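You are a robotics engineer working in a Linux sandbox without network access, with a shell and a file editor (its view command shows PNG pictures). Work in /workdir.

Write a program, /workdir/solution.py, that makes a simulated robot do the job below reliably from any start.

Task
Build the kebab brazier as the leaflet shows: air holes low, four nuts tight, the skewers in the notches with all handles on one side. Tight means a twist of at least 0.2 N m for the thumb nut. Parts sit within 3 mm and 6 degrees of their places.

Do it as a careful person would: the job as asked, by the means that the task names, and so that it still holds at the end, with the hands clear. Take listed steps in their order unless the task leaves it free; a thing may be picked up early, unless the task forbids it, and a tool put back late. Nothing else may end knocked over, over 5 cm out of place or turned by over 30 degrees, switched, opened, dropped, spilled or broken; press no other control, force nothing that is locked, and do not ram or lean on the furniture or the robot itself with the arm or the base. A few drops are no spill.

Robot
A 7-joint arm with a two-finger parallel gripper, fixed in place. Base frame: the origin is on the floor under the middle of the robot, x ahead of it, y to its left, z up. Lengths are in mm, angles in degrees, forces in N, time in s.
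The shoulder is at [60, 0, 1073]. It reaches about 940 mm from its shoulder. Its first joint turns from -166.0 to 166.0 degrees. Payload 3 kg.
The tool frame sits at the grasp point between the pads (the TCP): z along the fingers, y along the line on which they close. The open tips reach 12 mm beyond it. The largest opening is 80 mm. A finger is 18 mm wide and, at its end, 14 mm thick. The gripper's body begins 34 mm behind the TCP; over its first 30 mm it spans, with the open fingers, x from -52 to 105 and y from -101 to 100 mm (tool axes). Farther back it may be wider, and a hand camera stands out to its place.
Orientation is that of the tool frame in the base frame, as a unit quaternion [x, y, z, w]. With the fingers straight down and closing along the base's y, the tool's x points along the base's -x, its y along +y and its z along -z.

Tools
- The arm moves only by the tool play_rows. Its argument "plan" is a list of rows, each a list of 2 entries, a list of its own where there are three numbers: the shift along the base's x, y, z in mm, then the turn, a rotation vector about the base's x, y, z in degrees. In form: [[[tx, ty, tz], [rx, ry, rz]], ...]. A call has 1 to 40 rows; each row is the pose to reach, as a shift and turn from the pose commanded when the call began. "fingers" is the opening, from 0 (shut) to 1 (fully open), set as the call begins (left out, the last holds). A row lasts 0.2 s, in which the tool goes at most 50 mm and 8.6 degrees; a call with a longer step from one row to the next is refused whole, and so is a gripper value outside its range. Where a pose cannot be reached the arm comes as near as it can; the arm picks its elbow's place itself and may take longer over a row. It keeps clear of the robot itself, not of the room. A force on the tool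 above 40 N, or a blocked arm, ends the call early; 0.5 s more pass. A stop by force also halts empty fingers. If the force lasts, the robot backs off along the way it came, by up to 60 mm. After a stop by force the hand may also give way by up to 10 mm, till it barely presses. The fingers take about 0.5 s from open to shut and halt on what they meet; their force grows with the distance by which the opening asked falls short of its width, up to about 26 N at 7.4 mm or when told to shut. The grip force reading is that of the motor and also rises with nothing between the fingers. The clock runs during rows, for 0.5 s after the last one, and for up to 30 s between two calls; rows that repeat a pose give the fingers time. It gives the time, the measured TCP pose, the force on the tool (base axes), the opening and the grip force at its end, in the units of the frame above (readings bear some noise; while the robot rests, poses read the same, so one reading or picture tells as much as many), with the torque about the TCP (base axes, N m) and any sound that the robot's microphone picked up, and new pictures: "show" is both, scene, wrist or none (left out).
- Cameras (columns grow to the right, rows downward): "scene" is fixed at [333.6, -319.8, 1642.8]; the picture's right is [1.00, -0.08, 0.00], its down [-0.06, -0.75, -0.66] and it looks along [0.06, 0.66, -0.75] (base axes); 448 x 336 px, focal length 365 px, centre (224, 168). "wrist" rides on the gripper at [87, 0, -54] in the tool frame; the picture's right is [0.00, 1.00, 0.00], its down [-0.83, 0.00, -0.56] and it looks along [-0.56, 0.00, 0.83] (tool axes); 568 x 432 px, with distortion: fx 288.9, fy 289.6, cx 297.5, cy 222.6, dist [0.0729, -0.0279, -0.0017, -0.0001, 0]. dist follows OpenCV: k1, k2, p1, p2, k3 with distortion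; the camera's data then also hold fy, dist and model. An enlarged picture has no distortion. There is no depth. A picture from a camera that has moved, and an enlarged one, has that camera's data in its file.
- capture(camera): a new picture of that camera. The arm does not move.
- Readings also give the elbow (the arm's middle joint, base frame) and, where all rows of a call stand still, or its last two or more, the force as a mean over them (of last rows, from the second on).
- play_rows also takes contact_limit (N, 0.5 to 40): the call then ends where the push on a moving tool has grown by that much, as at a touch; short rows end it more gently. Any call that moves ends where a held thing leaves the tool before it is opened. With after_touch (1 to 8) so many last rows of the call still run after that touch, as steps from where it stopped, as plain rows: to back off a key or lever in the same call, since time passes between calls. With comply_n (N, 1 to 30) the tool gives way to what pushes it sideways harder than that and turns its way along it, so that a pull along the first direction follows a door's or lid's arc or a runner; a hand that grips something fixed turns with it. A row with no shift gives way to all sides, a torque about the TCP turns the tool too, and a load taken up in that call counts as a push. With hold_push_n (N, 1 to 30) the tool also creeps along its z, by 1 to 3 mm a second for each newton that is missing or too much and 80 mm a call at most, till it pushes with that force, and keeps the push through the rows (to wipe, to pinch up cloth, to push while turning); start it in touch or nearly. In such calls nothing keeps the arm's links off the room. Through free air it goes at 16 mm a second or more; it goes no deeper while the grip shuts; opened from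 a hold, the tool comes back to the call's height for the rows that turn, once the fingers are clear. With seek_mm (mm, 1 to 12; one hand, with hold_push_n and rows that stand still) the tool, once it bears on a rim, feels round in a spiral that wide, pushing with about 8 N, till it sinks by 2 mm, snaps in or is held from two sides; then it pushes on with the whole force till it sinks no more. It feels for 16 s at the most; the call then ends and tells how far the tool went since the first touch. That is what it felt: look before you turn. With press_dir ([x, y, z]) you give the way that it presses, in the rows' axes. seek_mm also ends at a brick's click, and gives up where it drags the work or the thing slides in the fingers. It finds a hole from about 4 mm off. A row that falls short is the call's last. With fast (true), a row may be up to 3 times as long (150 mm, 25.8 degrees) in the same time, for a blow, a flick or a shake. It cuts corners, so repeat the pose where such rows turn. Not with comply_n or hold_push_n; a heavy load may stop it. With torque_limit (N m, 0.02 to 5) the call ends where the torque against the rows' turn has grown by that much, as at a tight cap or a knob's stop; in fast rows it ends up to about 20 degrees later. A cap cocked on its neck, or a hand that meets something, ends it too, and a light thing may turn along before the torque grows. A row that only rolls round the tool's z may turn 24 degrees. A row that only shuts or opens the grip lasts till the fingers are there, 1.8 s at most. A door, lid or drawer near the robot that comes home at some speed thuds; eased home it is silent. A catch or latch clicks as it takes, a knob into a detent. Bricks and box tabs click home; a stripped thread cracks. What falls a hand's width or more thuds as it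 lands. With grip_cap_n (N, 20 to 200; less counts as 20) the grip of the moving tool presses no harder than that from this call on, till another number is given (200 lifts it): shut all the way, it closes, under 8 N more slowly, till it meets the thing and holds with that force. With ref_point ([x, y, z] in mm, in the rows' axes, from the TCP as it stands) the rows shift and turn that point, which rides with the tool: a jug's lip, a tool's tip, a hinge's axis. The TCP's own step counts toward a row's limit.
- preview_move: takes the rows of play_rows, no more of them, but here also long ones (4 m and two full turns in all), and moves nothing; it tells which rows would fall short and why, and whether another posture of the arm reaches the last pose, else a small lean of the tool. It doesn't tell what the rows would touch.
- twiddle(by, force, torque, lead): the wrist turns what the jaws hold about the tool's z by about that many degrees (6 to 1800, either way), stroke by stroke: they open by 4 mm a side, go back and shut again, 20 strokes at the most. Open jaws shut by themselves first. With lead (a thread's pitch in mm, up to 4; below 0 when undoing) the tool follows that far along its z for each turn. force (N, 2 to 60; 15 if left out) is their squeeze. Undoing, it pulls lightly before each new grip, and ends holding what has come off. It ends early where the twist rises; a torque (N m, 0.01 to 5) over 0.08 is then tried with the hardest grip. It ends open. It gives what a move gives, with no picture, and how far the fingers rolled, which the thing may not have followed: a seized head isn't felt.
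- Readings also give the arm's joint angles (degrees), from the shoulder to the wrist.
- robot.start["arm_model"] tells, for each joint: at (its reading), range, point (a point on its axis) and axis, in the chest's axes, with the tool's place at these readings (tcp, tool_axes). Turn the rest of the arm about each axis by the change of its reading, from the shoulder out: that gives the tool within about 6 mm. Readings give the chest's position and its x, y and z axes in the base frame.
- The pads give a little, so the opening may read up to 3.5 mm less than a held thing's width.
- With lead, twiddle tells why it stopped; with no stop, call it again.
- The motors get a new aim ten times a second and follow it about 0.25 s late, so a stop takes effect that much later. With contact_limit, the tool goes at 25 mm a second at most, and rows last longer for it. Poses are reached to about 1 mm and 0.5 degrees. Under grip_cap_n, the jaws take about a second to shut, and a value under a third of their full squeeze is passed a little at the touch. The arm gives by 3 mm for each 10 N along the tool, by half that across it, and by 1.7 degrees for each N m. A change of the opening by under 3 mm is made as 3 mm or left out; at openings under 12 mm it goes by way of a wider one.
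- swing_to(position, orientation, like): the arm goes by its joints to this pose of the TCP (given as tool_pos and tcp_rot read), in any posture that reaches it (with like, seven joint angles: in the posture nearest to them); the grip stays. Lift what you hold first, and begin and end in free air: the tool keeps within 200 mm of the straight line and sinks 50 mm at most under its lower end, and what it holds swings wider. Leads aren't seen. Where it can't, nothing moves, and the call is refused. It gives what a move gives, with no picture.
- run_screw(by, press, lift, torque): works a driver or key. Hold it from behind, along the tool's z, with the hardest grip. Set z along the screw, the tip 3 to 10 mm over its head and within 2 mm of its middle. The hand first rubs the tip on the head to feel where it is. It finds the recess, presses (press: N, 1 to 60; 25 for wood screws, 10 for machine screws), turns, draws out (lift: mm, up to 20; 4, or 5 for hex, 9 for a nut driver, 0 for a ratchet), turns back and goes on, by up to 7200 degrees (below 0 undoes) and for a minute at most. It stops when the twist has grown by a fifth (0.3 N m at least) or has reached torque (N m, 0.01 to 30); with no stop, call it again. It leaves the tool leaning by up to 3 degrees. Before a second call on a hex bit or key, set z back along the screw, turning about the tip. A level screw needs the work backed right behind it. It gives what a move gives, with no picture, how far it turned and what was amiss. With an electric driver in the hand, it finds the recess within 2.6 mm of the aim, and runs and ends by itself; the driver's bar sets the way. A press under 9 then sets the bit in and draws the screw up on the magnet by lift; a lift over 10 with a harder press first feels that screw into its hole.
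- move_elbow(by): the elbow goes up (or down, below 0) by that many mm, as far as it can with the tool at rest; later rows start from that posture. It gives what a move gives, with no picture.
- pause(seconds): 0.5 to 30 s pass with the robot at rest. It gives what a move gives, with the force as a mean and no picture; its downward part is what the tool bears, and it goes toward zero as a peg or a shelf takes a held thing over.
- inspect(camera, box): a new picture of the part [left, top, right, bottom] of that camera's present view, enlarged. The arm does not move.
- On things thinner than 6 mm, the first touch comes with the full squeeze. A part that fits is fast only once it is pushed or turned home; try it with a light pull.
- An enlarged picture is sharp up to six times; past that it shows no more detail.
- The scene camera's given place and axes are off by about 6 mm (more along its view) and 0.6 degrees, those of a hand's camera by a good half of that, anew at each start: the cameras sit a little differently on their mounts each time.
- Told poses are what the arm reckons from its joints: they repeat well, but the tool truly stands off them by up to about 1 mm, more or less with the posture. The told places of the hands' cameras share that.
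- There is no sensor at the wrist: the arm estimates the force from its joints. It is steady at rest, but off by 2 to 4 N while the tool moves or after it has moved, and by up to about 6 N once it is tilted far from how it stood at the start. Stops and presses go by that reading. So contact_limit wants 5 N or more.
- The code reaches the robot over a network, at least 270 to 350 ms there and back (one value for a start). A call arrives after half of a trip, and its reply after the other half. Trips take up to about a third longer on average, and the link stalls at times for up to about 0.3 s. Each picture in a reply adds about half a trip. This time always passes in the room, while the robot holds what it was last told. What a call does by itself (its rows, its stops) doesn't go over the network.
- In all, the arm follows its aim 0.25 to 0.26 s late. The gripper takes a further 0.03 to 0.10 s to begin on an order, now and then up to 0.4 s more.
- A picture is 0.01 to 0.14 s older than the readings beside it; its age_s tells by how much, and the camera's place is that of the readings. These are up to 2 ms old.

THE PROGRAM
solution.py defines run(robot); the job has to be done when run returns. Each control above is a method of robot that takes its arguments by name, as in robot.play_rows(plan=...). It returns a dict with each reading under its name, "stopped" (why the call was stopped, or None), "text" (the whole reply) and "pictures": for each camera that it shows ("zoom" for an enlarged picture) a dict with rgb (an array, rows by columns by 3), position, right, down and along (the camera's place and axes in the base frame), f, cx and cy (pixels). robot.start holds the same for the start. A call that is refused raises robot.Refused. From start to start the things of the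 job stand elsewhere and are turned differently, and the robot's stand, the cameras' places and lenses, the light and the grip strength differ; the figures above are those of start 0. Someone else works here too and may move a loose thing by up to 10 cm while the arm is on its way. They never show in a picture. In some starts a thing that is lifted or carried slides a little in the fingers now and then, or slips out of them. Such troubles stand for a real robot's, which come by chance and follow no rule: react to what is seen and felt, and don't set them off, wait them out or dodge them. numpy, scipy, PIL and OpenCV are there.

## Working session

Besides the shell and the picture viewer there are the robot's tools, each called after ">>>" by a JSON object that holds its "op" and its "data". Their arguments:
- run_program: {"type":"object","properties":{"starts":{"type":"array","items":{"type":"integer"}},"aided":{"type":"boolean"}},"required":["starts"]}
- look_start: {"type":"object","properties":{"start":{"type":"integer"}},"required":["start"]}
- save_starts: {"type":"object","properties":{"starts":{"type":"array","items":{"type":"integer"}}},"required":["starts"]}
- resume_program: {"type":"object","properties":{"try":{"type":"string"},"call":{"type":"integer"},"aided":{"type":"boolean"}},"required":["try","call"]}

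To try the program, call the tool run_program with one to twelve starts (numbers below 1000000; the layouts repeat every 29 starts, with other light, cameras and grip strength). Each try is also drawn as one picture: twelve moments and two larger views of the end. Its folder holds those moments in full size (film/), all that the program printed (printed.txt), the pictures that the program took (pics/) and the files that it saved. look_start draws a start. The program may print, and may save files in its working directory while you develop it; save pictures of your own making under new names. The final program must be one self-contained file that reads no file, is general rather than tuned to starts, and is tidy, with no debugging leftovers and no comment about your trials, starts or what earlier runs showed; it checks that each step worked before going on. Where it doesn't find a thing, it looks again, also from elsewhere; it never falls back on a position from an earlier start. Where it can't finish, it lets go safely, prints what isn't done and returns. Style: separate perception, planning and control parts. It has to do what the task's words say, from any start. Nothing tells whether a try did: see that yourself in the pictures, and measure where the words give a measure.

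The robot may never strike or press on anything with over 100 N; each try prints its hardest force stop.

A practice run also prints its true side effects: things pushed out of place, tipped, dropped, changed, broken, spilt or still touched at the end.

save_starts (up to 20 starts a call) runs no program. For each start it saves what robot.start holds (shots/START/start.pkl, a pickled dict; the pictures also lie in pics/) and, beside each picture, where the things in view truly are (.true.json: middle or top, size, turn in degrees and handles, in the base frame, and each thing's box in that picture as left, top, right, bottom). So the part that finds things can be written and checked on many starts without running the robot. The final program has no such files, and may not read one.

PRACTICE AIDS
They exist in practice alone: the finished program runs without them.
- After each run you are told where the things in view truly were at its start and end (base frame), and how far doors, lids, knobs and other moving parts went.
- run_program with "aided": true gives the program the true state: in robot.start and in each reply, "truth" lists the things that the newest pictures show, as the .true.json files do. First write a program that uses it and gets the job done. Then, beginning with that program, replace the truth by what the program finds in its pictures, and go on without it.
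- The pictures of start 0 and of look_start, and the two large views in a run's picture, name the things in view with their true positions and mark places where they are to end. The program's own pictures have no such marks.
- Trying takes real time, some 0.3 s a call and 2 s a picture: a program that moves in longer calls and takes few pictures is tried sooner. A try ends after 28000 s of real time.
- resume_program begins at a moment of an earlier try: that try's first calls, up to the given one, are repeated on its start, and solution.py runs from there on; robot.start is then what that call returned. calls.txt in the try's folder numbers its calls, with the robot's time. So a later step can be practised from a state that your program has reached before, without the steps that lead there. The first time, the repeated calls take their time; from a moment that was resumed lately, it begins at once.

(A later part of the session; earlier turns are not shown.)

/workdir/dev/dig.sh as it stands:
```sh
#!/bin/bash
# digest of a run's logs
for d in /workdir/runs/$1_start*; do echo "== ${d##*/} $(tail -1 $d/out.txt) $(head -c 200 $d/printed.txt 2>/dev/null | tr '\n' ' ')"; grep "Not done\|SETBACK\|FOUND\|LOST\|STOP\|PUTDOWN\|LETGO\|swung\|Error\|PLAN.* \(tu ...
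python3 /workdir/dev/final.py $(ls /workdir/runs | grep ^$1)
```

>>> {"op": "run_program", "data": {"starts": [174,175,176,177,181,182,184,188,191,193], "aided": true}}

```text
start 174: the program ran to its end; ended at 1947 s after 697 calls; force stops 0; side effects: none; picture: runs/051_start174/film.png
truly, at the start (base frame, mm): corner post middle [287.0, 336.0, 771.0], turned -158.0 degrees; corner post middle [423.0, 654.0, 771.0], turned -127.0 degrees; corner post middle [183.0, 349.0, 771.0], turned -143.0 degrees; corner post middle [464.0, 529.0, 771.0], turned 22.0 degrees; long plate middle [212.0, 778.0, 775.0], turned -50.0 degrees; short plate middle [139.0, 800.0, 775.0], turned -50.0 degrees; notched rail middle [4.0, 521.0, 749.0], turned -48.0 degrees; long plate middle [244.0, 805.0, 775.0], turned -50.0 degrees; short plate middle [222.0, 702.0, 775.0], turned -50.0 degrees; notched rail middle [51.0, 549.0, 749.0], turned -47.0 degrees; coal grate middle [103.0, 623.0, 766.0], turned -36.0 degrees; short skewer middle [498.0, 275.0, 764.0], turned -46.0 degrees; short skewer middle [696.0, 111.0, 746.0], turned -28.0 degrees; short skewer middle [592.0, 257.0, 764.0], turned -47.0 degrees; short skewer middle [623.0, 225.0, 764.0], turned -47.0 degrees; short skewer middle [653.0, 193.0, 764.0], turned -47.0 degrees
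truly, at the end (base frame, mm): corner post middle [421.0, 331.0, 789.0], turned -135.0 degrees; corner post middle [336.0, 571.0, 789.0], turned 135.0 degrees; corner post middle [259.0, 494.0, 789.0], turned -135.0 degrees; corner post middle [499.0, 409.0, 789.0], turned 45.0 degrees; long plate middle [340.0, 413.0, 788.0], turned -45.0 degrees; short plate middle [297.0, 533.0, 788.0], turned 45.0 degrees; notched rail middle [341.0, 412.0, 829.0], turned -45.0 degrees; long plate middle [418.0, 490.0, 788.0], turned -45.0 degrees; short plate middle [460.0, 371.0, 788.0], turned 45.0 degrees; notched rail middle [418.0, 489.0, 829.0], turned -45.0 degrees; coal grate middle [378.0, 451.0, 784.0], turned -45.0 degrees; short skewer middle [309.0, 488.0, 829.0], turned -45.0 degrees; short skewer middle [414.0, 379.0, 829.0], turned -45.0 degrees; short skewer middle [336.0, 462.0, 829.0], turned -45.0 degrees; short skewer middle [363.0, 435.0, 829.0], turned -45.0 degrees; short skewer middle [390.0, 408.0, 829.0], turned -45.0 degrees

start 175: the program ran to its end; ended at 1620 s after 570 calls; force stops 0; side effects: none; picture: runs/051_start175/film.png
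truly, at the start (base frame, mm): corner post middle [562.0, 615.0, 771.0], turned -60.0 degrees; corner post middle [580.0, 106.0, 771.0], turned 66.0 degrees; corner post middle [512.0, 313.0, 771.0], turned -76.0 degrees; corner post middle [300.0, 449.0, 771.0], turned 48.0 degrees; long plate middle [394.0, 706.0, 775.0], turned -37.0 degrees; short plate middle [317.0, 710.0, 775.0], turned -37.0 degrees; notched rail middle [166.0, 485.0, 749.0], turned -47.0 degrees; long plate middle [419.0, 739.0, 775.0], turned -37.0 degrees; short plate middle [420.0, 634.0, 775.0], turned -37.0 degrees; notched rail middle [165.0, 557.0, 749.0], turned -46.0 degrees; coal grate middle [279.0, 588.0, 766.0], turned -52.0 degrees; short skewer middle [701.0, 279.0, 766.0], turned -37.0 degrees; short skewer middle [772.0, 278.0, 764.0], turned -36.0 degrees; short skewer middle [808.0, 252.0, 764.0], turned -36.0 degrees; short skewer middle [887.0, 101.0, 746.0], turned -56.0 degrees; short skewer middle [879.0, 200.0, 764.0], turned -36.0 degrees
truly, at the end (base frame, mm): corner post middle [514.0, 536.0, 789.0], turned 134.0 degrees; corner post middle [599.0, 296.0, 789.0], turned 44.0 degrees; corner post middle [677.0, 374.0, 789.0], turned -135.0 degrees; corner post middle [436.0, 458.0, 789.0], turned -45.0 degrees; long plate middle [517.0, 378.0, 788.0], turned -45.0 degrees; short plate middle [476.0, 498.0, 788.0], turned -135.0 degrees; notched rail middle [595.0, 455.0, 829.0], turned -45.0 degrees; long plate middle [596.0, 455.0, 788.0], turned -45.0 degrees; short plate middle [638.0, 336.0, 788.0], turned -135.0 degrees; notched rail middle [518.0, 377.0, 829.0], turned -45.0 degrees; coal grate middle [557.0, 416.0, 784.0], turned -45.0 degrees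; short skewer middle [541.0, 400.0, 829.0], turned -44.0 degrees; short skewer middle [486.0, 454.0, 829.0], turned -45.0 degrees; short skewer middle [514.0, 427.0, 829.0], turned -45.0 degrees; short skewer middle [594.0, 345.0, 829.0], turned -45.0 degrees; short skewer middle [568.0, 373.0, 829.0], turned -45.0 degrees

start 176: the program ran to its end; ended at 1532 s after 557 calls; force stops 0; side effects: none; picture: runs/051_start176/film.png
truly, at the start (base frame, mm): corner post middle [446.0, 274.0, 771.0], turned -31.0 degrees; corner post middle [420.0, 315.0, 771.0], turned 107.0 degrees; corner post middle [413.0, 217.0, 771.0], turned -41.0 degrees; corner post middle [339.0, 395.0, 771.0], turned 25.0 degrees; long plate middle [340.0, 664.0, 775.0], turned -43.0 degrees; short plate middle [264.0, 677.0, 775.0], turned -43.0 degrees; notched rail middle [129.0, 460.0, 749.0], turned -53.0 degrees; long plate middle [368.0, 694.0, 775.0], turned -43.0 degrees; short plate middle [357.0, 589.0, 775.0], turned -43.0 degrees; notched rail middle [177.0, 498.0, 749.0], turned -45.0 degrees; coal grate middle [276.0, 541.0, 766.0], turned -52.0 degrees; short skewer middle [793.0, -17.0, 746.0], turned 126.0 degrees; short skewer middle [671.0, 216.0, 746.0], turned -20.0 degrees; short skewer middle [793.0, 204.0, 764.0], turned -50.0 degrees; short skewer middle [821.0, 170.0, 764.0], turned -50.0 degrees; short skewer middle [849.0, 136.0, 764.0], turned -50.0 degrees
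truly, at the end (base frame, mm): corner post middle [480.0, 501.0, 789.0], turned 45.0 degrees; corner post middle [643.0, 338.0, 789.0], turned -135.0 degrees; corner post middle [565.0, 260.0, 789.0], turned 45.0 degrees; corner post middle [402.0, 423.0, 789.0], turned -135.0 degrees; long plate middle [483.0, 341.0, 788.0], turned -45.0 degrees; short plate middle [442.0, 462.0, 788.0], turned -135.0 degrees; notched rail middle [483.0, 341.0, 829.0], turned -45.0 degrees; long plate middle [561.0, 418.0, 788.0], turned -45.0 degrees; short plate middle [604.0, 300.0, 788.0], turned -135.0 degrees; notched rail middle [560.0, 419.0, 829.0], turned -45.0 degrees; coal grate middle [523.0, 379.0, 784.0], turned -45.0 degrees; short skewer middle [558.0, 309.0, 829.0], turned -45.0 degrees; short skewer middle [452.0, 418.0, 829.0], turned -45.0 degrees; short skewer middle [479.0, 391.0, 829.0], turned -45.0 degrees; short skewer middle [505.0, 364.0, 829.0], turned -45.0 degrees; short skewer middle [532.0, 337.0, 829.0], turned -45.0 degrees

start 177: the program ran to its end; ended at 1525 s after 545 calls; force stops 0; side effects: none; picture: runs/051_start177/film.png
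truly, at the start (base frame, mm): corner post middle [105.0, 503.0, 771.0], turned 134.0 degrees; corner post middle [385.0, 354.0, 771.0], turned 38.0 degrees; corner post middle [531.0, 156.0, 771.0], turned -106.0 degrees; corner post middle [393.0, 430.0, 771.0], turned 93.0 degrees; long plate middle [359.0, 748.0, 775.0], turned -53.0 degrees; short plate middle [287.0, 773.0, 775.0], turned -53.0 degrees; notched rail middle [123.0, 553.0, 749.0], turned -42.0 degrees; long plate middle [392.0, 774.0, 775.0], turned -53.0 degrees; short plate middle [364.0, 672.0, 775.0], turned -53.0 degrees; notched rail middle [222.0, 529.0, 749.0], turned -49.0 degrees; coal grate middle [300.0, 612.0, 766.0], turned 131.0 degrees; short skewer middle [792.0, 83.0, 746.0], turned 124.0 degrees; short skewer middle [613.0, 294.0, 746.0], turned -34.0 degrees; short skewer middle [770.0, 316.0, 764.0], turned -53.0 degrees; short skewer middle [756.0, 198.0, 764.0], turned -45.0 degrees; short skewer middle [787.0, 167.0, 764.0], turned -45.0 degrees
truly, at the end (base frame, mm): corner post middle [401.0, 494.0, 789.0], turned 45.0 degrees; corner post middle [479.0, 571.0, 789.0], turned 45.0 degrees; corner post middle [564.0, 331.0, 789.0], turned -45.0 degrees; corner post middle [641.0, 409.0, 789.0], turned 135.0 degrees; long plate middle [483.0, 412.0, 788.0], turned -45.0 degrees; short plate middle [439.0, 533.0, 788.0], turned 45.0 degrees; notched rail middle [483.0, 413.0, 829.0], turned -45.0 degrees; long plate middle [561.0, 491.0, 788.0], turned -45.0 degrees; short plate middle [603.0, 370.0, 788.0], turned -135.0 degrees; notched rail middle [561.0, 489.0, 829.0], turned -45.0 degrees; coal grate middle [521.0, 451.0, 784.0], turned 135.0 degrees; short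 skewer middle [558.0, 379.0, 829.0], turned -45.0 degrees; short skewer middle [451.0, 489.0, 829.0], turned -45.0 degrees; short skewer middle [478.0, 462.0, 829.0], turned -45.0 degrees; short skewer middle [505.0, 435.0, 829.0], turned -45.0 degrees; short skewer middle [532.0, 408.0, 829.0], turned -45.0 degrees

start 181: the program ran to its end; ended at 1748 s after 582 calls; force stops 0; side effects: none; picture: runs/051_start181/film.png
truly, at the start (base frame, mm): corner post middle [122.0, 743.0, 771.0], turned -62.0 degrees; corner post middle [444.0, 221.0, 771.0], turned 30.0 degrees; corner post middle [409.0, 351.0, 771.0], turned -118.0 degrees; corner post middle [490.0, 254.0, 771.0], turned 102.0 degrees; long plate middle [371.0, 701.0, 775.0], turned -55.0 degrees; short plate middle [300.0, 729.0, 775.0], turned -55.0 degrees; notched rail middle [102.0, 535.0, 749.0], turned 138.0 degrees; long plate middle [405.0, 725.0, 775.0], turned -55.0 degrees; short plate middle [374.0, 624.0, 775.0], turned -55.0 degrees; notched rail middle [165.0, 565.0, 749.0], turned -49.0 degrees; coal grate middle [253.0, 611.0, 766.0], turned -42.0 degrees; short skewer middle [719.0, 311.0, 764.0], turned -52.0 degrees; short skewer middle [865.0, 128.0, 746.0], turned -41.0 degrees; short skewer middle [774.0, 243.0, 764.0], turned -52.0 degrees; short skewer middle [803.0, 308.0, 766.0], turned 127.0 degrees; short skewer middle [844.0, 221.0, 764.0], turned 122.0 degrees
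truly, at the end (base frame, mm): corner post middle [564.0, 330.0, 789.0], turned -45.0 degrees; corner post middle [641.0, 408.0, 789.0], turned -46.0 degrees; corner post middle [479.0, 571.0, 789.0], turned -45.0 degrees; corner post middle [400.0, 492.0, 789.0], turned 45.0 degrees; long plate middle [482.0, 411.0, 788.0], turned -45.0 degrees; short plate middle [439.0, 532.0, 788.0], turned 45.0 degrees; notched rail middle [482.0, 410.0, 829.0], turned 135.0 degrees; long plate middle [560.0, 489.0, 788.0], turned -45.0 degrees; short plate middle [603.0, 370.0, 788.0], turned -134.0 degrees; notched rail middle [559.0, 490.0, 829.0], turned -45.0 degrees; coal grate middle [523.0, 450.0, 784.0], turned -45.0 degrees; short skewer middle [478.0, 461.0, 829.0], turned -45.0 degrees; short skewer middle [505.0, 434.0, 829.0], turned -45.0 degrees; short skewer middle [452.0, 488.0, 829.0], turned -45.0 degrees; short skewer middle [530.0, 406.0, 829.0], turned -45.0 degrees; short skewer middle [557.0, 378.0, 829.0], turned -45.0 degrees

start 182: the program ran to its end; ended at 2048 s after 725 calls; force stops 0; side effects: none; picture: runs/051_start182/film.png
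truly, at the start (base frame, mm): corner post middle [588.0, 608.0, 771.0], turned -98.0 degrees; corner post middle [412.0, 480.0, 771.0], turned 122.0 degrees; corner post middle [513.0, 343.0, 771.0], turned 117.0 degrees; corner post middle [679.0, 511.0, 771.0], turned 112.0 degrees; long plate middle [420.0, 690.0, 775.0], turned -43.0 degrees; short plate middle [345.0, 704.0, 775.0], turned -43.0 degrees; notched rail middle [180.0, 566.0, 749.0], turned -43.0 degrees; long plate middle [449.0, 721.0, 775.0], turned -43.0 degrees; short plate middle [438.0, 616.0, 775.0], turned -43.0 degrees; notched rail middle [258.0, 549.0, 749.0], turned -45.0 degrees; coal grate middle [315.0, 596.0, 766.0], turned -45.0 degrees; short skewer middle [747.0, 247.0, 764.0], turned -44.0 degrees; short skewer middle [778.0, 216.0, 764.0], turned -44.0 degrees; short skewer middle [612.0, 238.0, 746.0], turned -44.0 degrees; short skewer middle [827.0, 176.0, 764.0], turned -46.0 degrees; short skewer middle [872.0, 124.0, 764.0], turned -44.0 degrees
truly, at the end (base frame, mm): corner post middle [545.0, 570.0, 789.0], turned -44.0 degrees; corner post middle [469.0, 491.0, 789.0], turned -44.0 degrees; corner post middle [635.0, 331.0, 789.0], turned 46.0 degrees; corner post middle [711.0, 411.0, 789.0], turned -45.0 degrees; long plate middle [552.0, 411.0, 788.0], turned -44.0 degrees; short plate middle [507.0, 531.0, 788.0], turned 46.0 degrees; notched rail middle [551.0, 411.0, 829.0], turned -44.0 degrees; long plate middle [628.0, 490.0, 788.0], turned -44.0 degrees; short plate middle [674.0, 371.0, 788.0], turned -134.0 degrees; notched rail middle [629.0, 489.0, 829.0], turned -44.0 degrees; coal grate middle [590.0, 451.0, 784.0], turned 136.0 degrees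; short skewer middle [520.0, 487.0, 829.0], turned -44.0 degrees; short skewer middle [547.0, 461.0, 829.0], turned -44.0 degrees; short skewer middle [575.0, 435.0, 829.0], turned -44.0 degrees; short skewer middle [602.0, 408.0, 829.0], turned -44.0 degrees; short skewer middle [629.0, 381.0, 829.0], turned -44.0 degrees

start 184: the program ran to its end; ended at 1551 s after 547 calls; force stops 0; side effects: none; picture: runs/051_start184/film.png
truly, at the start (base frame, mm): corner post middle [457.0, 560.0, 771.0], turned 115.0 degrees; corner post middle [656.0, 512.0, 771.0], turned -118.0 degrees; corner post middle [502.0, 288.0, 771.0], turned -165.0 degrees; corner post middle [680.0, 473.0, 771.0], turned 61.0 degrees; long plate middle [386.0, 709.0, 775.0], turned -50.0 degrees; short plate middle [313.0, 731.0, 775.0], turned -50.0 degrees; notched rail middle [273.0, 383.0, 749.0], turned 139.0 degrees; long plate middle [418.0, 735.0, 775.0], turned -50.0 degrees; short plate middle [395.0, 632.0, 775.0], turned -50.0 degrees; notched rail middle [227.0, 510.0, 749.0], turned -45.0 degrees; coal grate middle [285.0, 559.0, 766.0], turned -49.0 degrees; short skewer middle [850.0, 216.0, 766.0], turned 144.0 degrees; short skewer middle [740.0, 224.0, 764.0], turned -41.0 degrees; short skewer middle [792.0, 12.0, 746.0], turned 131.0 degrees; short skewer middle [639.0, 260.0, 746.0], turned -49.0 degrees; short skewer middle [840.0, 137.0, 764.0], turned -41.0 degrees
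truly, at the end (base frame, mm): corner post middle [514.0, 535.0, 789.0], turned -45.0 degrees; corner post middle [437.0, 458.0, 789.0], turned 135.0 degrees; corner post middle [599.0, 295.0, 789.0], turned -135.0 degrees; corner post middle [677.0, 373.0, 789.0], turned -45.0 degrees; long plate middle [518.0, 376.0, 788.0], turned -45.0 degrees; short plate middle [475.0, 497.0, 788.0], turned -135.0 degrees; notched rail middle [595.0, 455.0, 829.0], turned 135.0 degrees; long plate middle [596.0, 454.0, 788.0], turned -45.0 degrees; short plate middle [638.0, 335.0, 788.0], turned -135.0 degrees; notched rail middle [518.0, 377.0, 829.0], turned -45.0 degrees; coal grate middle [557.0, 416.0, 784.0], turned -45.0 degrees; short skewer middle [566.0, 371.0, 829.0], turned -45.0 degrees; short skewer middle [487.0, 452.0, 829.0], turned -45.0 degrees; short skewer middle [593.0, 344.0, 829.0], turned -45.0 degrees; short skewer middle [513.0, 426.0, 829.0], turned -45.0 degrees; short skewer middle [541.0, 400.0, 829.0], turned -45.0 degrees

start 188: the program ran to its end; ended at 1997 s after 743 calls; force stops 0; side effects: none; picture: runs/051_start188/film.png
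truly, at the start (base frame, mm): corner post middle [569.0, 2.0, 771.0], turned 26.0 degrees; corner post middle [591.0, -136.0, 771.0], turned -32.0 degrees; corner post middle [801.0, 142.0, 771.0], turned -15.0 degrees; corner post middle [628.0, -212.0, 771.0], turned 132.0 degrees; long plate middle [808.0, 304.0, 775.0], turned -113.0 degrees; short plate middle [794.0, 379.0, 775.0], turned -113.0 degrees; notched rail middle [502.0, 296.0, 749.0], turned -93.0 degrees; long plate middle [847.0, 288.0, 775.0], turned -113.0 degrees; short plate middle [745.0, 261.0, 775.0], turned -113.0 degrees; notched rail middle [557.0, 198.0, 749.0], turned -94.0 degrees; coal grate middle [650.0, 287.0, 766.0], turned -93.0 degrees; short skewer middle [692.0, -426.0, 765.0], turned -94.0 degrees; short skewer middle [741.0, -291.0, 764.0], turned -92.0 degrees; short skewer middle [740.0, -335.0, 764.0], turned -92.0 degrees; short skewer middle [738.0, -379.0, 764.0], turned -92.0 degrees; short skewer middle [672.0, -525.0, 746.0], turned -109.0 degrees
truly, at the end (base frame, mm): corner post middle [683.0, 65.0, 789.0], turned -90.0 degrees; corner post middle [793.0, -165.0, 789.0], turned -90.0 degrees; corner post middle [793.0, 65.0, 789.0], turned 0.0 degrees; corner post middle [683.0, -165.0, 789.0], turned 180.0 degrees; long plate middle [683.0, -50.0, 788.0], turned -90.0 degrees; short plate middle [737.0, 65.0, 788.0], turned 0.0 degrees; notched rail middle [683.0, -50.0, 829.0], turned -90.0 degrees; long plate middle [792.0, -50.0, 788.0], turned -90.0 degrees; short plate middle [738.0, -165.0, 788.0], turned -180.0 degrees; notched rail middle [792.0, -50.0, 829.0], turned -90.0 degrees; coal grate middle [737.0, -50.0, 784.0], turned -90.0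 degrees; short skewer middle [714.0, -88.0, 829.0], turned -90.0 degrees; short skewer middle [715.0, 25.0, 829.0], turned -90.0 degrees; short skewer middle [715.0, -12.0, 829.0], turned -90.0 degrees; short skewer middle [714.0, -50.0, 829.0], turned -90.0 degrees; short skewer middle [715.0, -126.0, 829.0], turned -90.0 degrees

start 191: the program ran to its end; ended at 1594 s after 579 calls; force stops 0; side effects: none; picture: runs/051_start191/film.png
truly, at the start (base frame, mm): corner post middle [300.0, 469.0, 771.0], turned -167.0 degrees; corner post middle [435.0, 189.0, 771.0], turned 70.0 degrees; corner post middle [223.0, 511.0, 771.0], turned 11.0 degrees; corner post middle [381.0, 326.0, 771.0], turned -178.0 degrees; long plate middle [379.0, 695.0, 775.0], turned -45.0 degrees; short plate middle [304.0, 710.0, 775.0], turned -45.0 degrees; notched rail middle [121.0, 532.0, 749.0], turned -47.0 degrees; long plate middle [408.0, 724.0, 775.0], turned -45.0 degrees; short plate middle [394.0, 620.0, 775.0], turned -45.0 degrees; notched rail middle [100.0, 638.0, 749.0], turned -51.0 degrees; coal grate middle [236.0, 649.0, 766.0], turned -50.0 degrees; short skewer middle [720.0, 301.0, 764.0], turned -52.0 degrees; short skewer middle [747.0, 266.0, 764.0], turned -52.0 degrees; short skewer middle [573.0, 78.0, 746.0], turned -148.0 degrees; short skewer middle [801.0, 197.0, 764.0], turned -52.0 degrees; short skewer middle [828.0, 162.0, 764.0], turned -52.0 degrees
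truly, at the end (base frame, mm): corner post middle [479.0, 572.0, 789.0], turned 44.0 degrees; corner post middle [565.0, 331.0, 789.0], turned 134.0 degrees; corner post middle [402.0, 494.0, 789.0], turned -43.0 degrees; corner post middle [642.0, 409.0, 789.0], turned 135.0 degrees; long plate middle [483.0, 412.0, 788.0], turned -45.0 degrees; short plate middle [441.0, 533.0, 788.0], turned -134.0 degrees; notched rail middle [561.0, 491.0, 829.0], turned -45.0 degrees; long plate middle [561.0, 492.0, 788.0], turned -45.0 degrees; short plate middle [604.0, 370.0, 788.0], turned -135.0 degrees; notched rail middle [483.0, 413.0, 829.0], turned -45.0 degrees; coal grate middle [523.0, 452.0, 784.0], turned -45.0 degrees; short skewer middle [480.0, 462.0, 829.0], turned -45.0 degrees; short skewer middle [452.0, 490.0, 829.0], turned -45.0 degrees; short skewer middle [559.0, 382.0, 829.0], turned -45.0 degrees; short skewer middle [506.0, 436.0, 829.0], turned -45.0 degrees; short skewer middle [532.0, 407.0, 829.0], turned -45.0 degrees

start 193: the program ran to its end; ended at 1516 s after 541 calls; force stops 0; side effects: none; picture: runs/051_start193/film.png
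truly, at the start (base frame, mm): corner post middle [402.0, 411.0, 771.0], turned -27.0 degrees; corner post middle [456.0, 288.0, 771.0], turned 173.0 degrees; corner post middle [781.0, 355.0, 771.0], turned -75.0 degrees; corner post middle [471.0, 349.0, 771.0], turned -28.0 degrees; long plate middle [420.0, 666.0, 775.0], turned -58.0 degrees; short plate middle [350.0, 698.0, 775.0], turned -58.0 degrees; notched rail middle [175.0, 487.0, 749.0], turned -44.0 degrees; long plate middle [455.0, 689.0, 775.0], turned -58.0 degrees; short plate middle [418.0, 590.0, 775.0], turned -58.0 degrees; notched rail middle [250.0, 485.0, 749.0], turned -41.0 degrees; coal grate middle [298.0, 575.0, 766.0], turned -53.0 degrees; short skewer middle [733.0, 221.0, 764.0], turned -45.0 degrees; short skewer middle [764.0, 190.0, 764.0], turned -45.0 degrees; short skewer middle [837.0, 184.0, 764.0], turned 135.0 degrees; short skewer middle [826.0, 128.0, 764.0], turned -45.0 degrees; short skewer middle [850.0, 25.0, 746.0], turned -50.0 degrees
truly, at the end (base frame, mm): corner post middle [472.0, 423.0, 789.0], turned -135.0 degrees; corner post middle [550.0, 501.0, 789.0], turned -136.0 degrees; corner post middle [713.0, 339.0, 789.0], turned 135.0 degrees; corner post middle [635.0, 260.0, 789.0], turned -45.0 degrees; long plate middle [554.0, 342.0, 788.0], turned -45.0 degrees; short plate middle [512.0, 462.0, 788.0], turned -135.0 degrees; notched rail middle [554.0, 341.0, 829.0], turned -45.0 degrees; long plate middle [631.0, 419.0, 788.0], turned -45.0 degrees; short plate middle [675.0, 300.0, 788.0], turned -135.0 degrees; notched rail middle [632.0, 419.0, 829.0], turned -45.0 degrees; coal grate middle [593.0, 381.0, 784.0], turned -45.0 degrees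; short skewer middle [550.0, 391.0, 829.0], turned -45.0 degrees; short skewer middle [523.0, 419.0, 829.0], turned -45.0 degrees; short skewer middle [629.0, 309.0, 829.0], turned -45.0 degrees; short skewer middle [577.0, 364.0, 829.0], turned -45.0 degrees; short skewer middle [603.0, 337.0, 829.0], turned -45.0 degrees
```

```bash
cd /workdir && cat > dev/nuts.sh <<'E'
#!/bin/bash
for d in /workdir/runs/$1_*; do echo -n "${d##*start}: $(grep "twiddle.*rose" $d/out.txt | sed 's/.*torque.: \([0-9.]*\)}.* z \([0-9.]*\).*/\1@\2/' | tr '\n' ' ')| "; done; echo
E
chmod +x dev/nuts.sh; dev/dig.sh 051 2>&1 | cut -c1-160; dev/nuts.sh 051
```

```text
== 051_start174 1947 END cpu 91 
1245 SETBACK #397 the nut slipped out [array([ 140., -135.,   68.])]
1266   FOUND nut [ 172. -146.   12.] tilt 73 None 
1333 SETBACK #443 the nut slipped out [array([ 460., -185.,   37.])]
1358   FOUND nut [ 486. -191.   25.] tilt 177 None 
1358 PLAN #457 turn nut [ 486. -190.   38.] -> [ 608. -202.   20.] w26 x-5 p42 r0>p-27 r0 t108 cost 39 open 46.0 39.0
1420   FOUND nut [ 620. -186.   12.] tilt 92 None 
1420 PLAN #488 turn nut [ 629. -176.   13.] -> [ 614. -196.    2.] w26 x-9 p-28 r0>p49 r3 t14 cost 22 open 46.0 39.0
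1482   FOUND nut [ 614. -196.   13.] tilt 0 None 
1855 SETBACK #646 the skewer slipped out [array([465., -19.,  38.])]
1878   FOUND skewer [465. -20.   6.] tilt 2 None ERR [ 0.6  1.1 -0. ] yaw -0.1 tilt 2/4
== 051_start175 1619 END cpu 73 
== 051_start176 1531 END cpu 75 
== 051_start177 1524 END cpu 68 
== 051_start181 1748 END cpu 95 
 413 SETBACK #212 the grate seems to have been moved [array([-308.,  -79.,   26.])]
 437   FOUND grate [-379.  -83.   26.] tilt 0 None ERR [ 0.5 -0.4 -0.4] yaw 0.2 tilt 0/0
1682   FOUND skewer [ 38. -24.  89.] tilt 0 base ERR [ 0.9 -0.3  0.1] yaw -0.1 tilt 0/0
== 051_start182 2047 END cpu 165 
 387 SETBACK #192 the short plate slipped out [array([-226.,    6.,   57.])]
 410   FOUND short plate [-226.    6.   35.] tilt 0 rack ERR [-0.1  1.2  0. ] yaw -0.4 tilt 0/0
 519 SETBACK #260 the grate slipped out [array([-298.,  -93.,   95.])]
 542   FOUND grate [-299.  -91.   26.] tilt 0 None ERR [-0.3  0.1 -0.5] yaw 0.3 tilt 0/0
 580 SETBACK #285 the grate slipped out [array([-230.,  -75.,  153.])]
 602   FOUND grate [-260.  -79.   26.] tilt 0 None ERR [-0.8  0.1 -0.5] yaw -0.4 tilt 0/0
 602   FOUND nut [ -83. -118.   13.] tilt 0 None 
 642 SETBACK #308 the grate slipped out [array([-260.,  -78.,  144.])]
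 663   FOUND grate [-260.  -75.   26.] tilt 0 None ERR [ 0.2  0.6 -0.5] yaw -0.2 tilt 0/0
1534   FOUND nut [ -83. -114.   13.] tilt 0 None 
1534   LOST ['skewer'] [([747.0, 247.0, 764.0], 0), ([778.0, 216.0, 764.0], 0), ([612.0, 238.0, 746.0], 2), ([827.0, 176.0, 764.0]
1601   FOUND skewer [ 164. -137.    6.] tilt 2 None ERR [0.1 1.1 0. ] yaw 0.1 tilt 2/2
1624   FOUND skewer [ 163. -137.    6.] tilt 2 None ERR [0.3 1.1 0. ] yaw 0.1 tilt 2/2
== 051_start184 1550 END cpu 72 
1486   FOUND skewer [ 38. -24.  89.] tilt 0 base ERR [0.  0.4 0.1] yaw -0.0 tilt 0/0
== 051_start188 1996 END cpu 120 
 141 SETBACK #70 the post slipped out [array([-90., -88., 158.])]
 164   FOUND post [ -16. -132.   11.] tilt 90 None ERR [1.3 0.4 1. ] yaw 27.6 tilt 90/90
 197 SETBACK #94 the post slipped out [array([-532., -179.,   57.])]
 224   FOUND post [-491. -138.   31.] tilt 0 None ERR [0.4 0.4 1. ] yaw -0.3 tilt 0/0
 224   FOUND grate [-340.  -88.   26.] tilt 0 None ERR [0.1 2.8 0.5] yaw 0.5 tilt 0/0
 974 SETBACK #395 the nut slipped out [array([  92., -124.,   82.])]
 996   FOUND nut [  62. -134.   25.] tilt 176 None 
 996 PLAN #409 turn nut [  62. -134.   38.] -> [ 196. -200.   20.] w26 x-5 p42 r0>p-27 r0 t108 cost 42 open 46.0 39.0
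1059   FOUND nut [ 197. -181.   12.] tilt 73 None 
== 051_start191 1593 END cpu 85 
== 051_start193 1515 END cpu 73 
051 174 lo 0.7 0.4 | sh 0.6 1.1 | gr -0.4,-0.7 | ra 1.2 1.2 | sk 0.7,0.7 0.0,-2.2 0.2,1.4 0.4,1.4 0.5,1.4
051 175 lo 1.3 0.8 | sh 1.4 1.2 | gr 0.4,0.4 | ra 0.5 0.5 | sk 0.3,1.7 -0.8,1.2 0.1,1.8 0.7,0.1 0.5,1.6
051 176 lo 0.9 1.5 | sh 0.9 0.9 | gr 1.4,-0.7 | ra 0.9 1.5 | sk -0.3,-1.5 -0.4,0.7 -0.2,0.7 -0.7,-0.0 -0.5,-0.0
051 177 lo 0.8 1.3 | sh 1.1 0.6 | gr 0.0,-0.4 | ra 1.0 1.5 | sk 1.1,-1.1 -0.4,1.0 -0.2,1.0 0.0,1.0 0.2,1.0
051 181 lo 0.4 0.3 | sh 0.8 1.1 | gr 1.6,1.2 | ra 1.3 1.1 | sk -0.0,1.3 0.1,1.2 0.5,2.0 -0.4,-1.0 0.5,-1.8
051 182 lo 0.1 0.4 | sh 0.6 1.0 | gr -0.2,0.2 | ra 0.9 1.7 | sk 0.4,1.7 -0.1,1.6 0.1,2.3 0.3,1.5 0.4,0.7
051 184 lo 0.4 0.4 | sh 0.6 1.1 | gr -0.4,0.7 | ra 1.1 0.7 | sk -0.2,-0.7 0.7,0.7 0.0,-0.7 -0.5,0.7 -0.4,2.1
051 188 lo 1.0 1.4 | sh 1.4 1.0 | gr 0.0,-1.0 | ra 1.0 1.4 | sk 0.0,0.0 1.0,1.0 0.0,1.0 0.0,0.0 0.0,1.0
051 191 lo 0.7 1.6 | sh 0.6 0.7 | gr 0.4,1.1 | ra 0.7 0.6 | sk 0.9,1.8 -0.7,1.8 -0.7,0.9 -0.4,1.7 0.5,-0.4
051 193 lo 1.1 1.3 | sh 1.4 1.5 | gr 0.2,0.5 | ra 1.3 1.4 | sk 0.7,1.3 -0.2,2.0 0.5,-1.1 0.8,1.2 0.3,0.4
174: 0.3@113.4 0.3@114.7 0.3@113.4 0.3@113.1 | 175: 0.3@113.5 0.3@113.5 0.3@113.0 0.3@114.6 | 176: 0.3@112.7 0.3@111.6 0.3@112.9 0.3@112.3 | 177: 0.3@113.5 0.3@112.6 0.3@113.4 0.3@112.3 | 181: 0.3@113.9 0.3@112.0 0.3@112.8 0.3@113.0 | 182: 0.3@114.1 0.3@113.8 0.3@113.1 0.3@112.6 | 184: 0.3@113.2 0.3@113.3 0.3@113.7 0.3@113.2 | 188: 0.3@112.8 0.3@114.3 0.3@112.9 0.3@114.0 | 191: 0.3@113.7 0.3@113.3 0.3@112.6 0.3@113.7 | 193: 0.3@111.0 0.3@112.5 0.3@113.3 0.3@112.3 | 
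```

```bash
cd /workdir; ls; wc -l src/*.py solution.py; cat dev/build.py; cat dev/dig.sh; cat dev/nuts.sh; ls runs | tail -25
```

```text
dev
pics
runs
shots
solution.py
src
start0
tmp
    25 src/00_head.py
   191 src/10_geometry.py
    79 src/15_colours.py
   211 src/20_parts.py
   219 src/30_camera.py
    91 src/35_search.py
    74 src/40_calibration.py
   222 src/45_scene.py
   113 src/47_tracking.py
   199 src/48_fallen.py
    83 src/50_kinematics.py
    76 src/55_grips.py
   523 src/60_planner.py
   129 src/70_arm.py
    79 src/75_survey.py
   340 src/80_handler.py
   124 src/90_builder.py
  2910 solution.py
  5688 total
import sys,glob
parts=[open(f).read().strip('\n') for f in sorted(glob.glob('/workdir/src/*.py'))]
core='\n\n\n'.join(parts)+'\n'
open('/workdir/dev/core.py','w').write(core)
tail=''.join('\n\n'+open(f).read() for f in sys.argv[1:])
open('/workdir/solution.py','w').write(core+tail)
compile(core+tail,'solution.py','exec')
print('built',len((core+tail).splitlines()),'lines')
#!/bin/bash
# digest of a run's logs
for d in /workdir/runs/$1_start*; do echo "== ${d##*/} $(tail -1 $d/out.txt) $(head -c 200 $d/printed.txt 2>/dev/null | tr '\n' ' ')"; grep "Not done\|SETBACK\|FOUND\|LOST\|STOP\|PUTDOWN\|LETGO\|swung\|Error\|PLAN.* \(turn\|tow\)" $d/out.txt | grep -v "sank and bears\|left the tool" | cut -c1-130; done
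python3 /workdir/dev/final.py $(ls /workdir/runs | grep ^$1)
#!/bin/bash
for d in /workdir/runs/$1_*; do echo -n "${d##*start}: $(grep "twiddle.*rose" $d/out.txt | sed 's/.*torque.: \([0-9.]*\)}.* z \([0-9.]*\).*/\1@\2/' | tr '\n' ' ')| "; done; echo
048_start131
049_start132
049_start134
049_start149
049_start150
049_start151
049_start154
049_start156
049_start157
049_start158
049_start160
050_start145
050_start148
050_start152
050_start155
051_start174
051_start175
051_start176
051_start177
051_start181
051_start182
051_start184
051_start188
051_start191
051_start193
```

```bash
cd /workdir; cat dev/tail_log.py
```

```text
import pickle, time, traceback, sys
LOG=open('out.txt','w'); REC=dict(shots=[],events=[]); G={}
np.set_printoptions(suppress=True,precision=1,linewidth=220)
def P(*a): print('%4.0f'%G.get('clock',0),*a,file=LOG,flush=True)
NAMES={'post':'corner post','rail':'notched rail','grate':'coal grate','skewer':'short skewer','long plate':'long plate','short plate':'short plate','nut':'thumb nut'}
def terr(kind,frame):
    T=[t for t in G.get('truth') or [] if t['name']==NAMES.get(kind.name)]
    if not T: return ''
    c=transform(frame,kind.middle); t=min(T,key=lambda t:np.linalg.norm(c-t['centre']))
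    return 'ERR %s yaw %.1f tilt %.0f/%s'%(c-t['centre'],wrap(yaw_of(frame)-t['yaw']-(90 if kind is SKEWER else 0),360/kind.folds),tilt_of(frame),t.get('tilt'))
def six(a,b):
    d=inverse(a)@b; return np.r_[d[:3,3],rotation_between(np.eye(4),d)]
class Spy:
    def __init__(s,r): s.r=r; s.start=r.start; s.Refused=r.Refused; s.n=0
    def __getattr__(s,name):
        f=getattr(s.r,name)
        def call(**k):
            s.n+=1; rep=f(**k); G['clock']=rep.get('clock',G.get('clock',0)); G['n']=s.n; G['rep']=rep
            if name in('capture','inspect'): G['truth']=rep.get('truth')
            if name=='twiddle': P('  twiddle',k,'rolled',rep.get('fingers rolled'),'z %.1f'%(rep['tool_pos'][2]-740),rep['stopped'])
            elif rep.get('stopped') and 'contact_limit' not in k: P('  STOP',name,rep['stopped'],np.array(rep['tool_pos']))
            if 'thud' in rep['text'] or 'crack' in rep['text']: P('  SOUND',[l for l in rep['text'].split('\n') if 'thud' in l or 'crack' in l])
            return rep
        return call
def wrapm(cls,name,before=None,after=None):
    f=getattr(cls,name) if isinstance(cls,type) else globals()[name]
    def g(*a,**k):
        if before: before(*a,**k)
        r=f(*a,**k)
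        if after: after(r,*a,**k)
        return r
    if isinstance(cls,type): setattr(cls,name,g)
    else: globals()[name]=g
def snap(sc): return [(t.kind.name,t.pose.copy(),t.carrier and t.carrier.kind.name) for t in sc.things]
def ev(what,thing,fit,sc=None,**k): REC['events'].append(dict(what=what,shot=len(REC['shots'])-1,kind=thing.kind.name,guess=thing.pose.copy(),fit=tuple(fit),scene=sc and snap(sc),**k))
def pitch(t): return round(np.degrees(np.arctan2(t[2,0],-t[2,2])))
def pd(p): return 'w%d x%d p%d r%d>p%d r%d t%d'%(p.grip.width,p.grip.tool[0,3],pitch(p.pick.tool),roll_of(p.pick.tool),pitch(p.place.tool),roll_of(p.place.tool),tilt_of(p.place.frame))
def state(sc,eye):
    T=sc.things+sc.lost
    return dict(things=snap(sc),lost=[(t.kind.name,t.pose,None) for t in sc.lost],extra=[dict(fallen=t.fallen,tight=t.tight,home=t.home) for t in T],ground=sc.ground,table=sc.table,corr=eye.correction,bal=eye.balance,mount=eye.mount)
def on_shot(r,eye,*a):
    G['eye']=eye; REC['shots'].append(dict(n=G['n'],pic={k:v for k,v in r.picture.items() if k!='rgb'},tool=r.tool,opening=r.opening,truth=G.get('truth')))
def on_plan(h,p):
    pickle.dump(state(h.scene,h.eye),open('state%d.pkl'%G['n'],'wb'))
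    Bi=inverse(h.scene.base.pose); G['Bi']=Bi
    P('PLAN #%d'%G['n'],p.action,p.thing.kind.name,transform(Bi,p.thing.pose[:3,3]).round(),'->',transform(Bi,p.place.frame[:3,3]).round(),pd(p),'cost %.0f'%p.cost,'open',p.pick.opening,p.place.opening)
def on_look(b,t):
    st=state(b.scene,b.eye); st['suspect']=(t.kind.name,t.pose,t.fallen,b.scene.things.index(t) if t in b.scene.things else None); pickle.dump(st,open('state%d.pkl'%G['n'],'wb'))
def on_review(sc,views,t):
    REC.setdefault('reviews',[]).append(dict(shots=[s['n'] for s in REC['shots'][-len(views):]],scene=snap(sc),lost=[(x.kind.name,x.pose) for x in sc.lost],suspect=(t.kind.name,t.pose.copy(),sc.things.index(t) if t in sc.things else None),ground=sc.ground)); G['quiet']=True; P('REVIEW #%d'%G['n'],t.kind.name)
def on_settle(r,sc,t,frame,views):
    G['truth']=[x for s in REC['shots'][-len(views):] for x in s['truth'] or []]
    P('  FOUND',t.kind.name,transform(inverse(sc.base.pose),t.centre).round(),'tilt %.0f'%tilt_of(t.pose),t.carrier and t.carrier.kind.name,terr(t.kind,t.pose))
wrapm(Eye,'shoot',after=on_shot)
wrapm(Handler,'carry_out',before=on_plan)
wrapm(None,'track_standing',after=lambda r,sc,t,v,s,held=None:(ev('standing',t,r,sc,held=held and (held.frames,held.halves)),P('  chk' if G.get('quiet') else '  see #%d'%G['n'],t.kind.name,'%d/%d'%r[1:],six(t.pose,r.pose)[[0,1,3,5]],terr(t.kind,r.pose))))
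for _n in('track_base','track_holder'): wrapm(None,_n,after=lambda r,sc,c,v,g,held=NOTHING,asides=():(ev('base',c,r,sc,held=(held.frames,held.halves)),P('  '+c.kind.name,'#%d'%G['n'],'%d/%d'%r[1:],six(c.pose,r.pose)[[0,1,5]])))
wrapm(None,'review',before=on_review,after=lambda r,sc,v,t:(G.update(quiet=False),sc.lost and P('  LOST',[x.kind.name for x in sc.lost],[(x['centre'],x.get('tilt')) for s in REC['shots'][-len(v):][:1] for x in s['truth'] or [] if x['name']==NAMES[sc.lost[0].kind.name]])))
wrapm(None,'settle',after=on_settle)
wrapm(None,'seek_fallen',after=lambda r,sc,k,*a:P('  seek',k.name,'%d/%d'%r[1:]))
wrapm(Builder,'look_into',before=on_look)
wrapm(None,'track_held',after=lambda r,sc,t,v,tool,*a:(ev('held',t,r),P('  held #%d'%G['n'],'%d/%d'%r[1:],six(tool,r.pose@inverse(t.pose)@tool),terr(t.kind,r.pose))))
wrapm(Handler,'inspect',before=lambda h,t:P('  inspect',terr(t.kind,t.pose)))
wrapm(Handler,'lower',after=lambda r,h,tool,push:P('  lower',push,'gap %.1f'%r,'F',np.array(G['rep']['wrist_force']),'o',h.arm.opening,(h.arm.stopped or '')[:30]))
wrapm(Arm,'feel',after=lambda r,a,w:P('  feel',G['rep'].get('the tool went since the first touch'),(a.stopped or '')[17:70]))
wrapm(Handler,'grasp',after=lambda r,h,p:P('  grasped',h.arm.opening))
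_adv=Builder.advance
def _advance(b,step):
    try: _adv(b,step)
    except Setback as s:
        P('SETBACK #%d'%G['n'],s,[transform(inverse(b.scene.base.pose),t.centre).round() for t in s.suspects[:2]]); raise
Builder.advance=_advance
wrapm(Handler,'put_down',before=lambda h:P('PUTDOWN #%d'%G['n'],h.held.kind.name))
wrapm(Handler,'let_go',before=lambda h:P('LETGO #%d'%G['n'],h.held.kind.name))
wrapm(None,'has_swung',after=lambda r,*a:r and P('  swung'))
def final_report(sc,T):
    Bi=inverse(sc.base.pose); out=[]
    for kind in STEPS:
        for t in T or []:
            if t['name']==NAMES[kind.name]:
                c=transform(Bi,t['centre']); e=min((c-transform(s,kind.middle) for s in SEATS[kind]),key=np.linalg.norm); out.append('%s %.1f t%s'%(kind.name[:5],np.linalg.norm(e),t.get('tilt')))
    P('FINAL',out)
plain_run=run
def run(robot):
    t0=time.process_time()
    try: plain_run(Spy(robot))
    except Exception: P(traceback.format_exc()); raise
    finally:
        P('END cpu %.0f'%(time.process_time()-t0))
        if 'eye' in G: REC.update(corr=G['eye'].correction,bal=G['eye'].balance)
        REC['start']={k:v for k,v in robot.start.items()}; pickle.dump(REC,open('rec.pkl','wb'))
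_build=Builder.build
def _logged_build(b):
    try: _build(b)
    except Setback: raise
    except Exception: P('Error',traceback.format_exc()); raise
Builder.build=_logged_build
wrapm(Handler,'roll_flat',before=lambda h,t:P('  ROLLFLAT',terr(t.kind,t.pose)))
```

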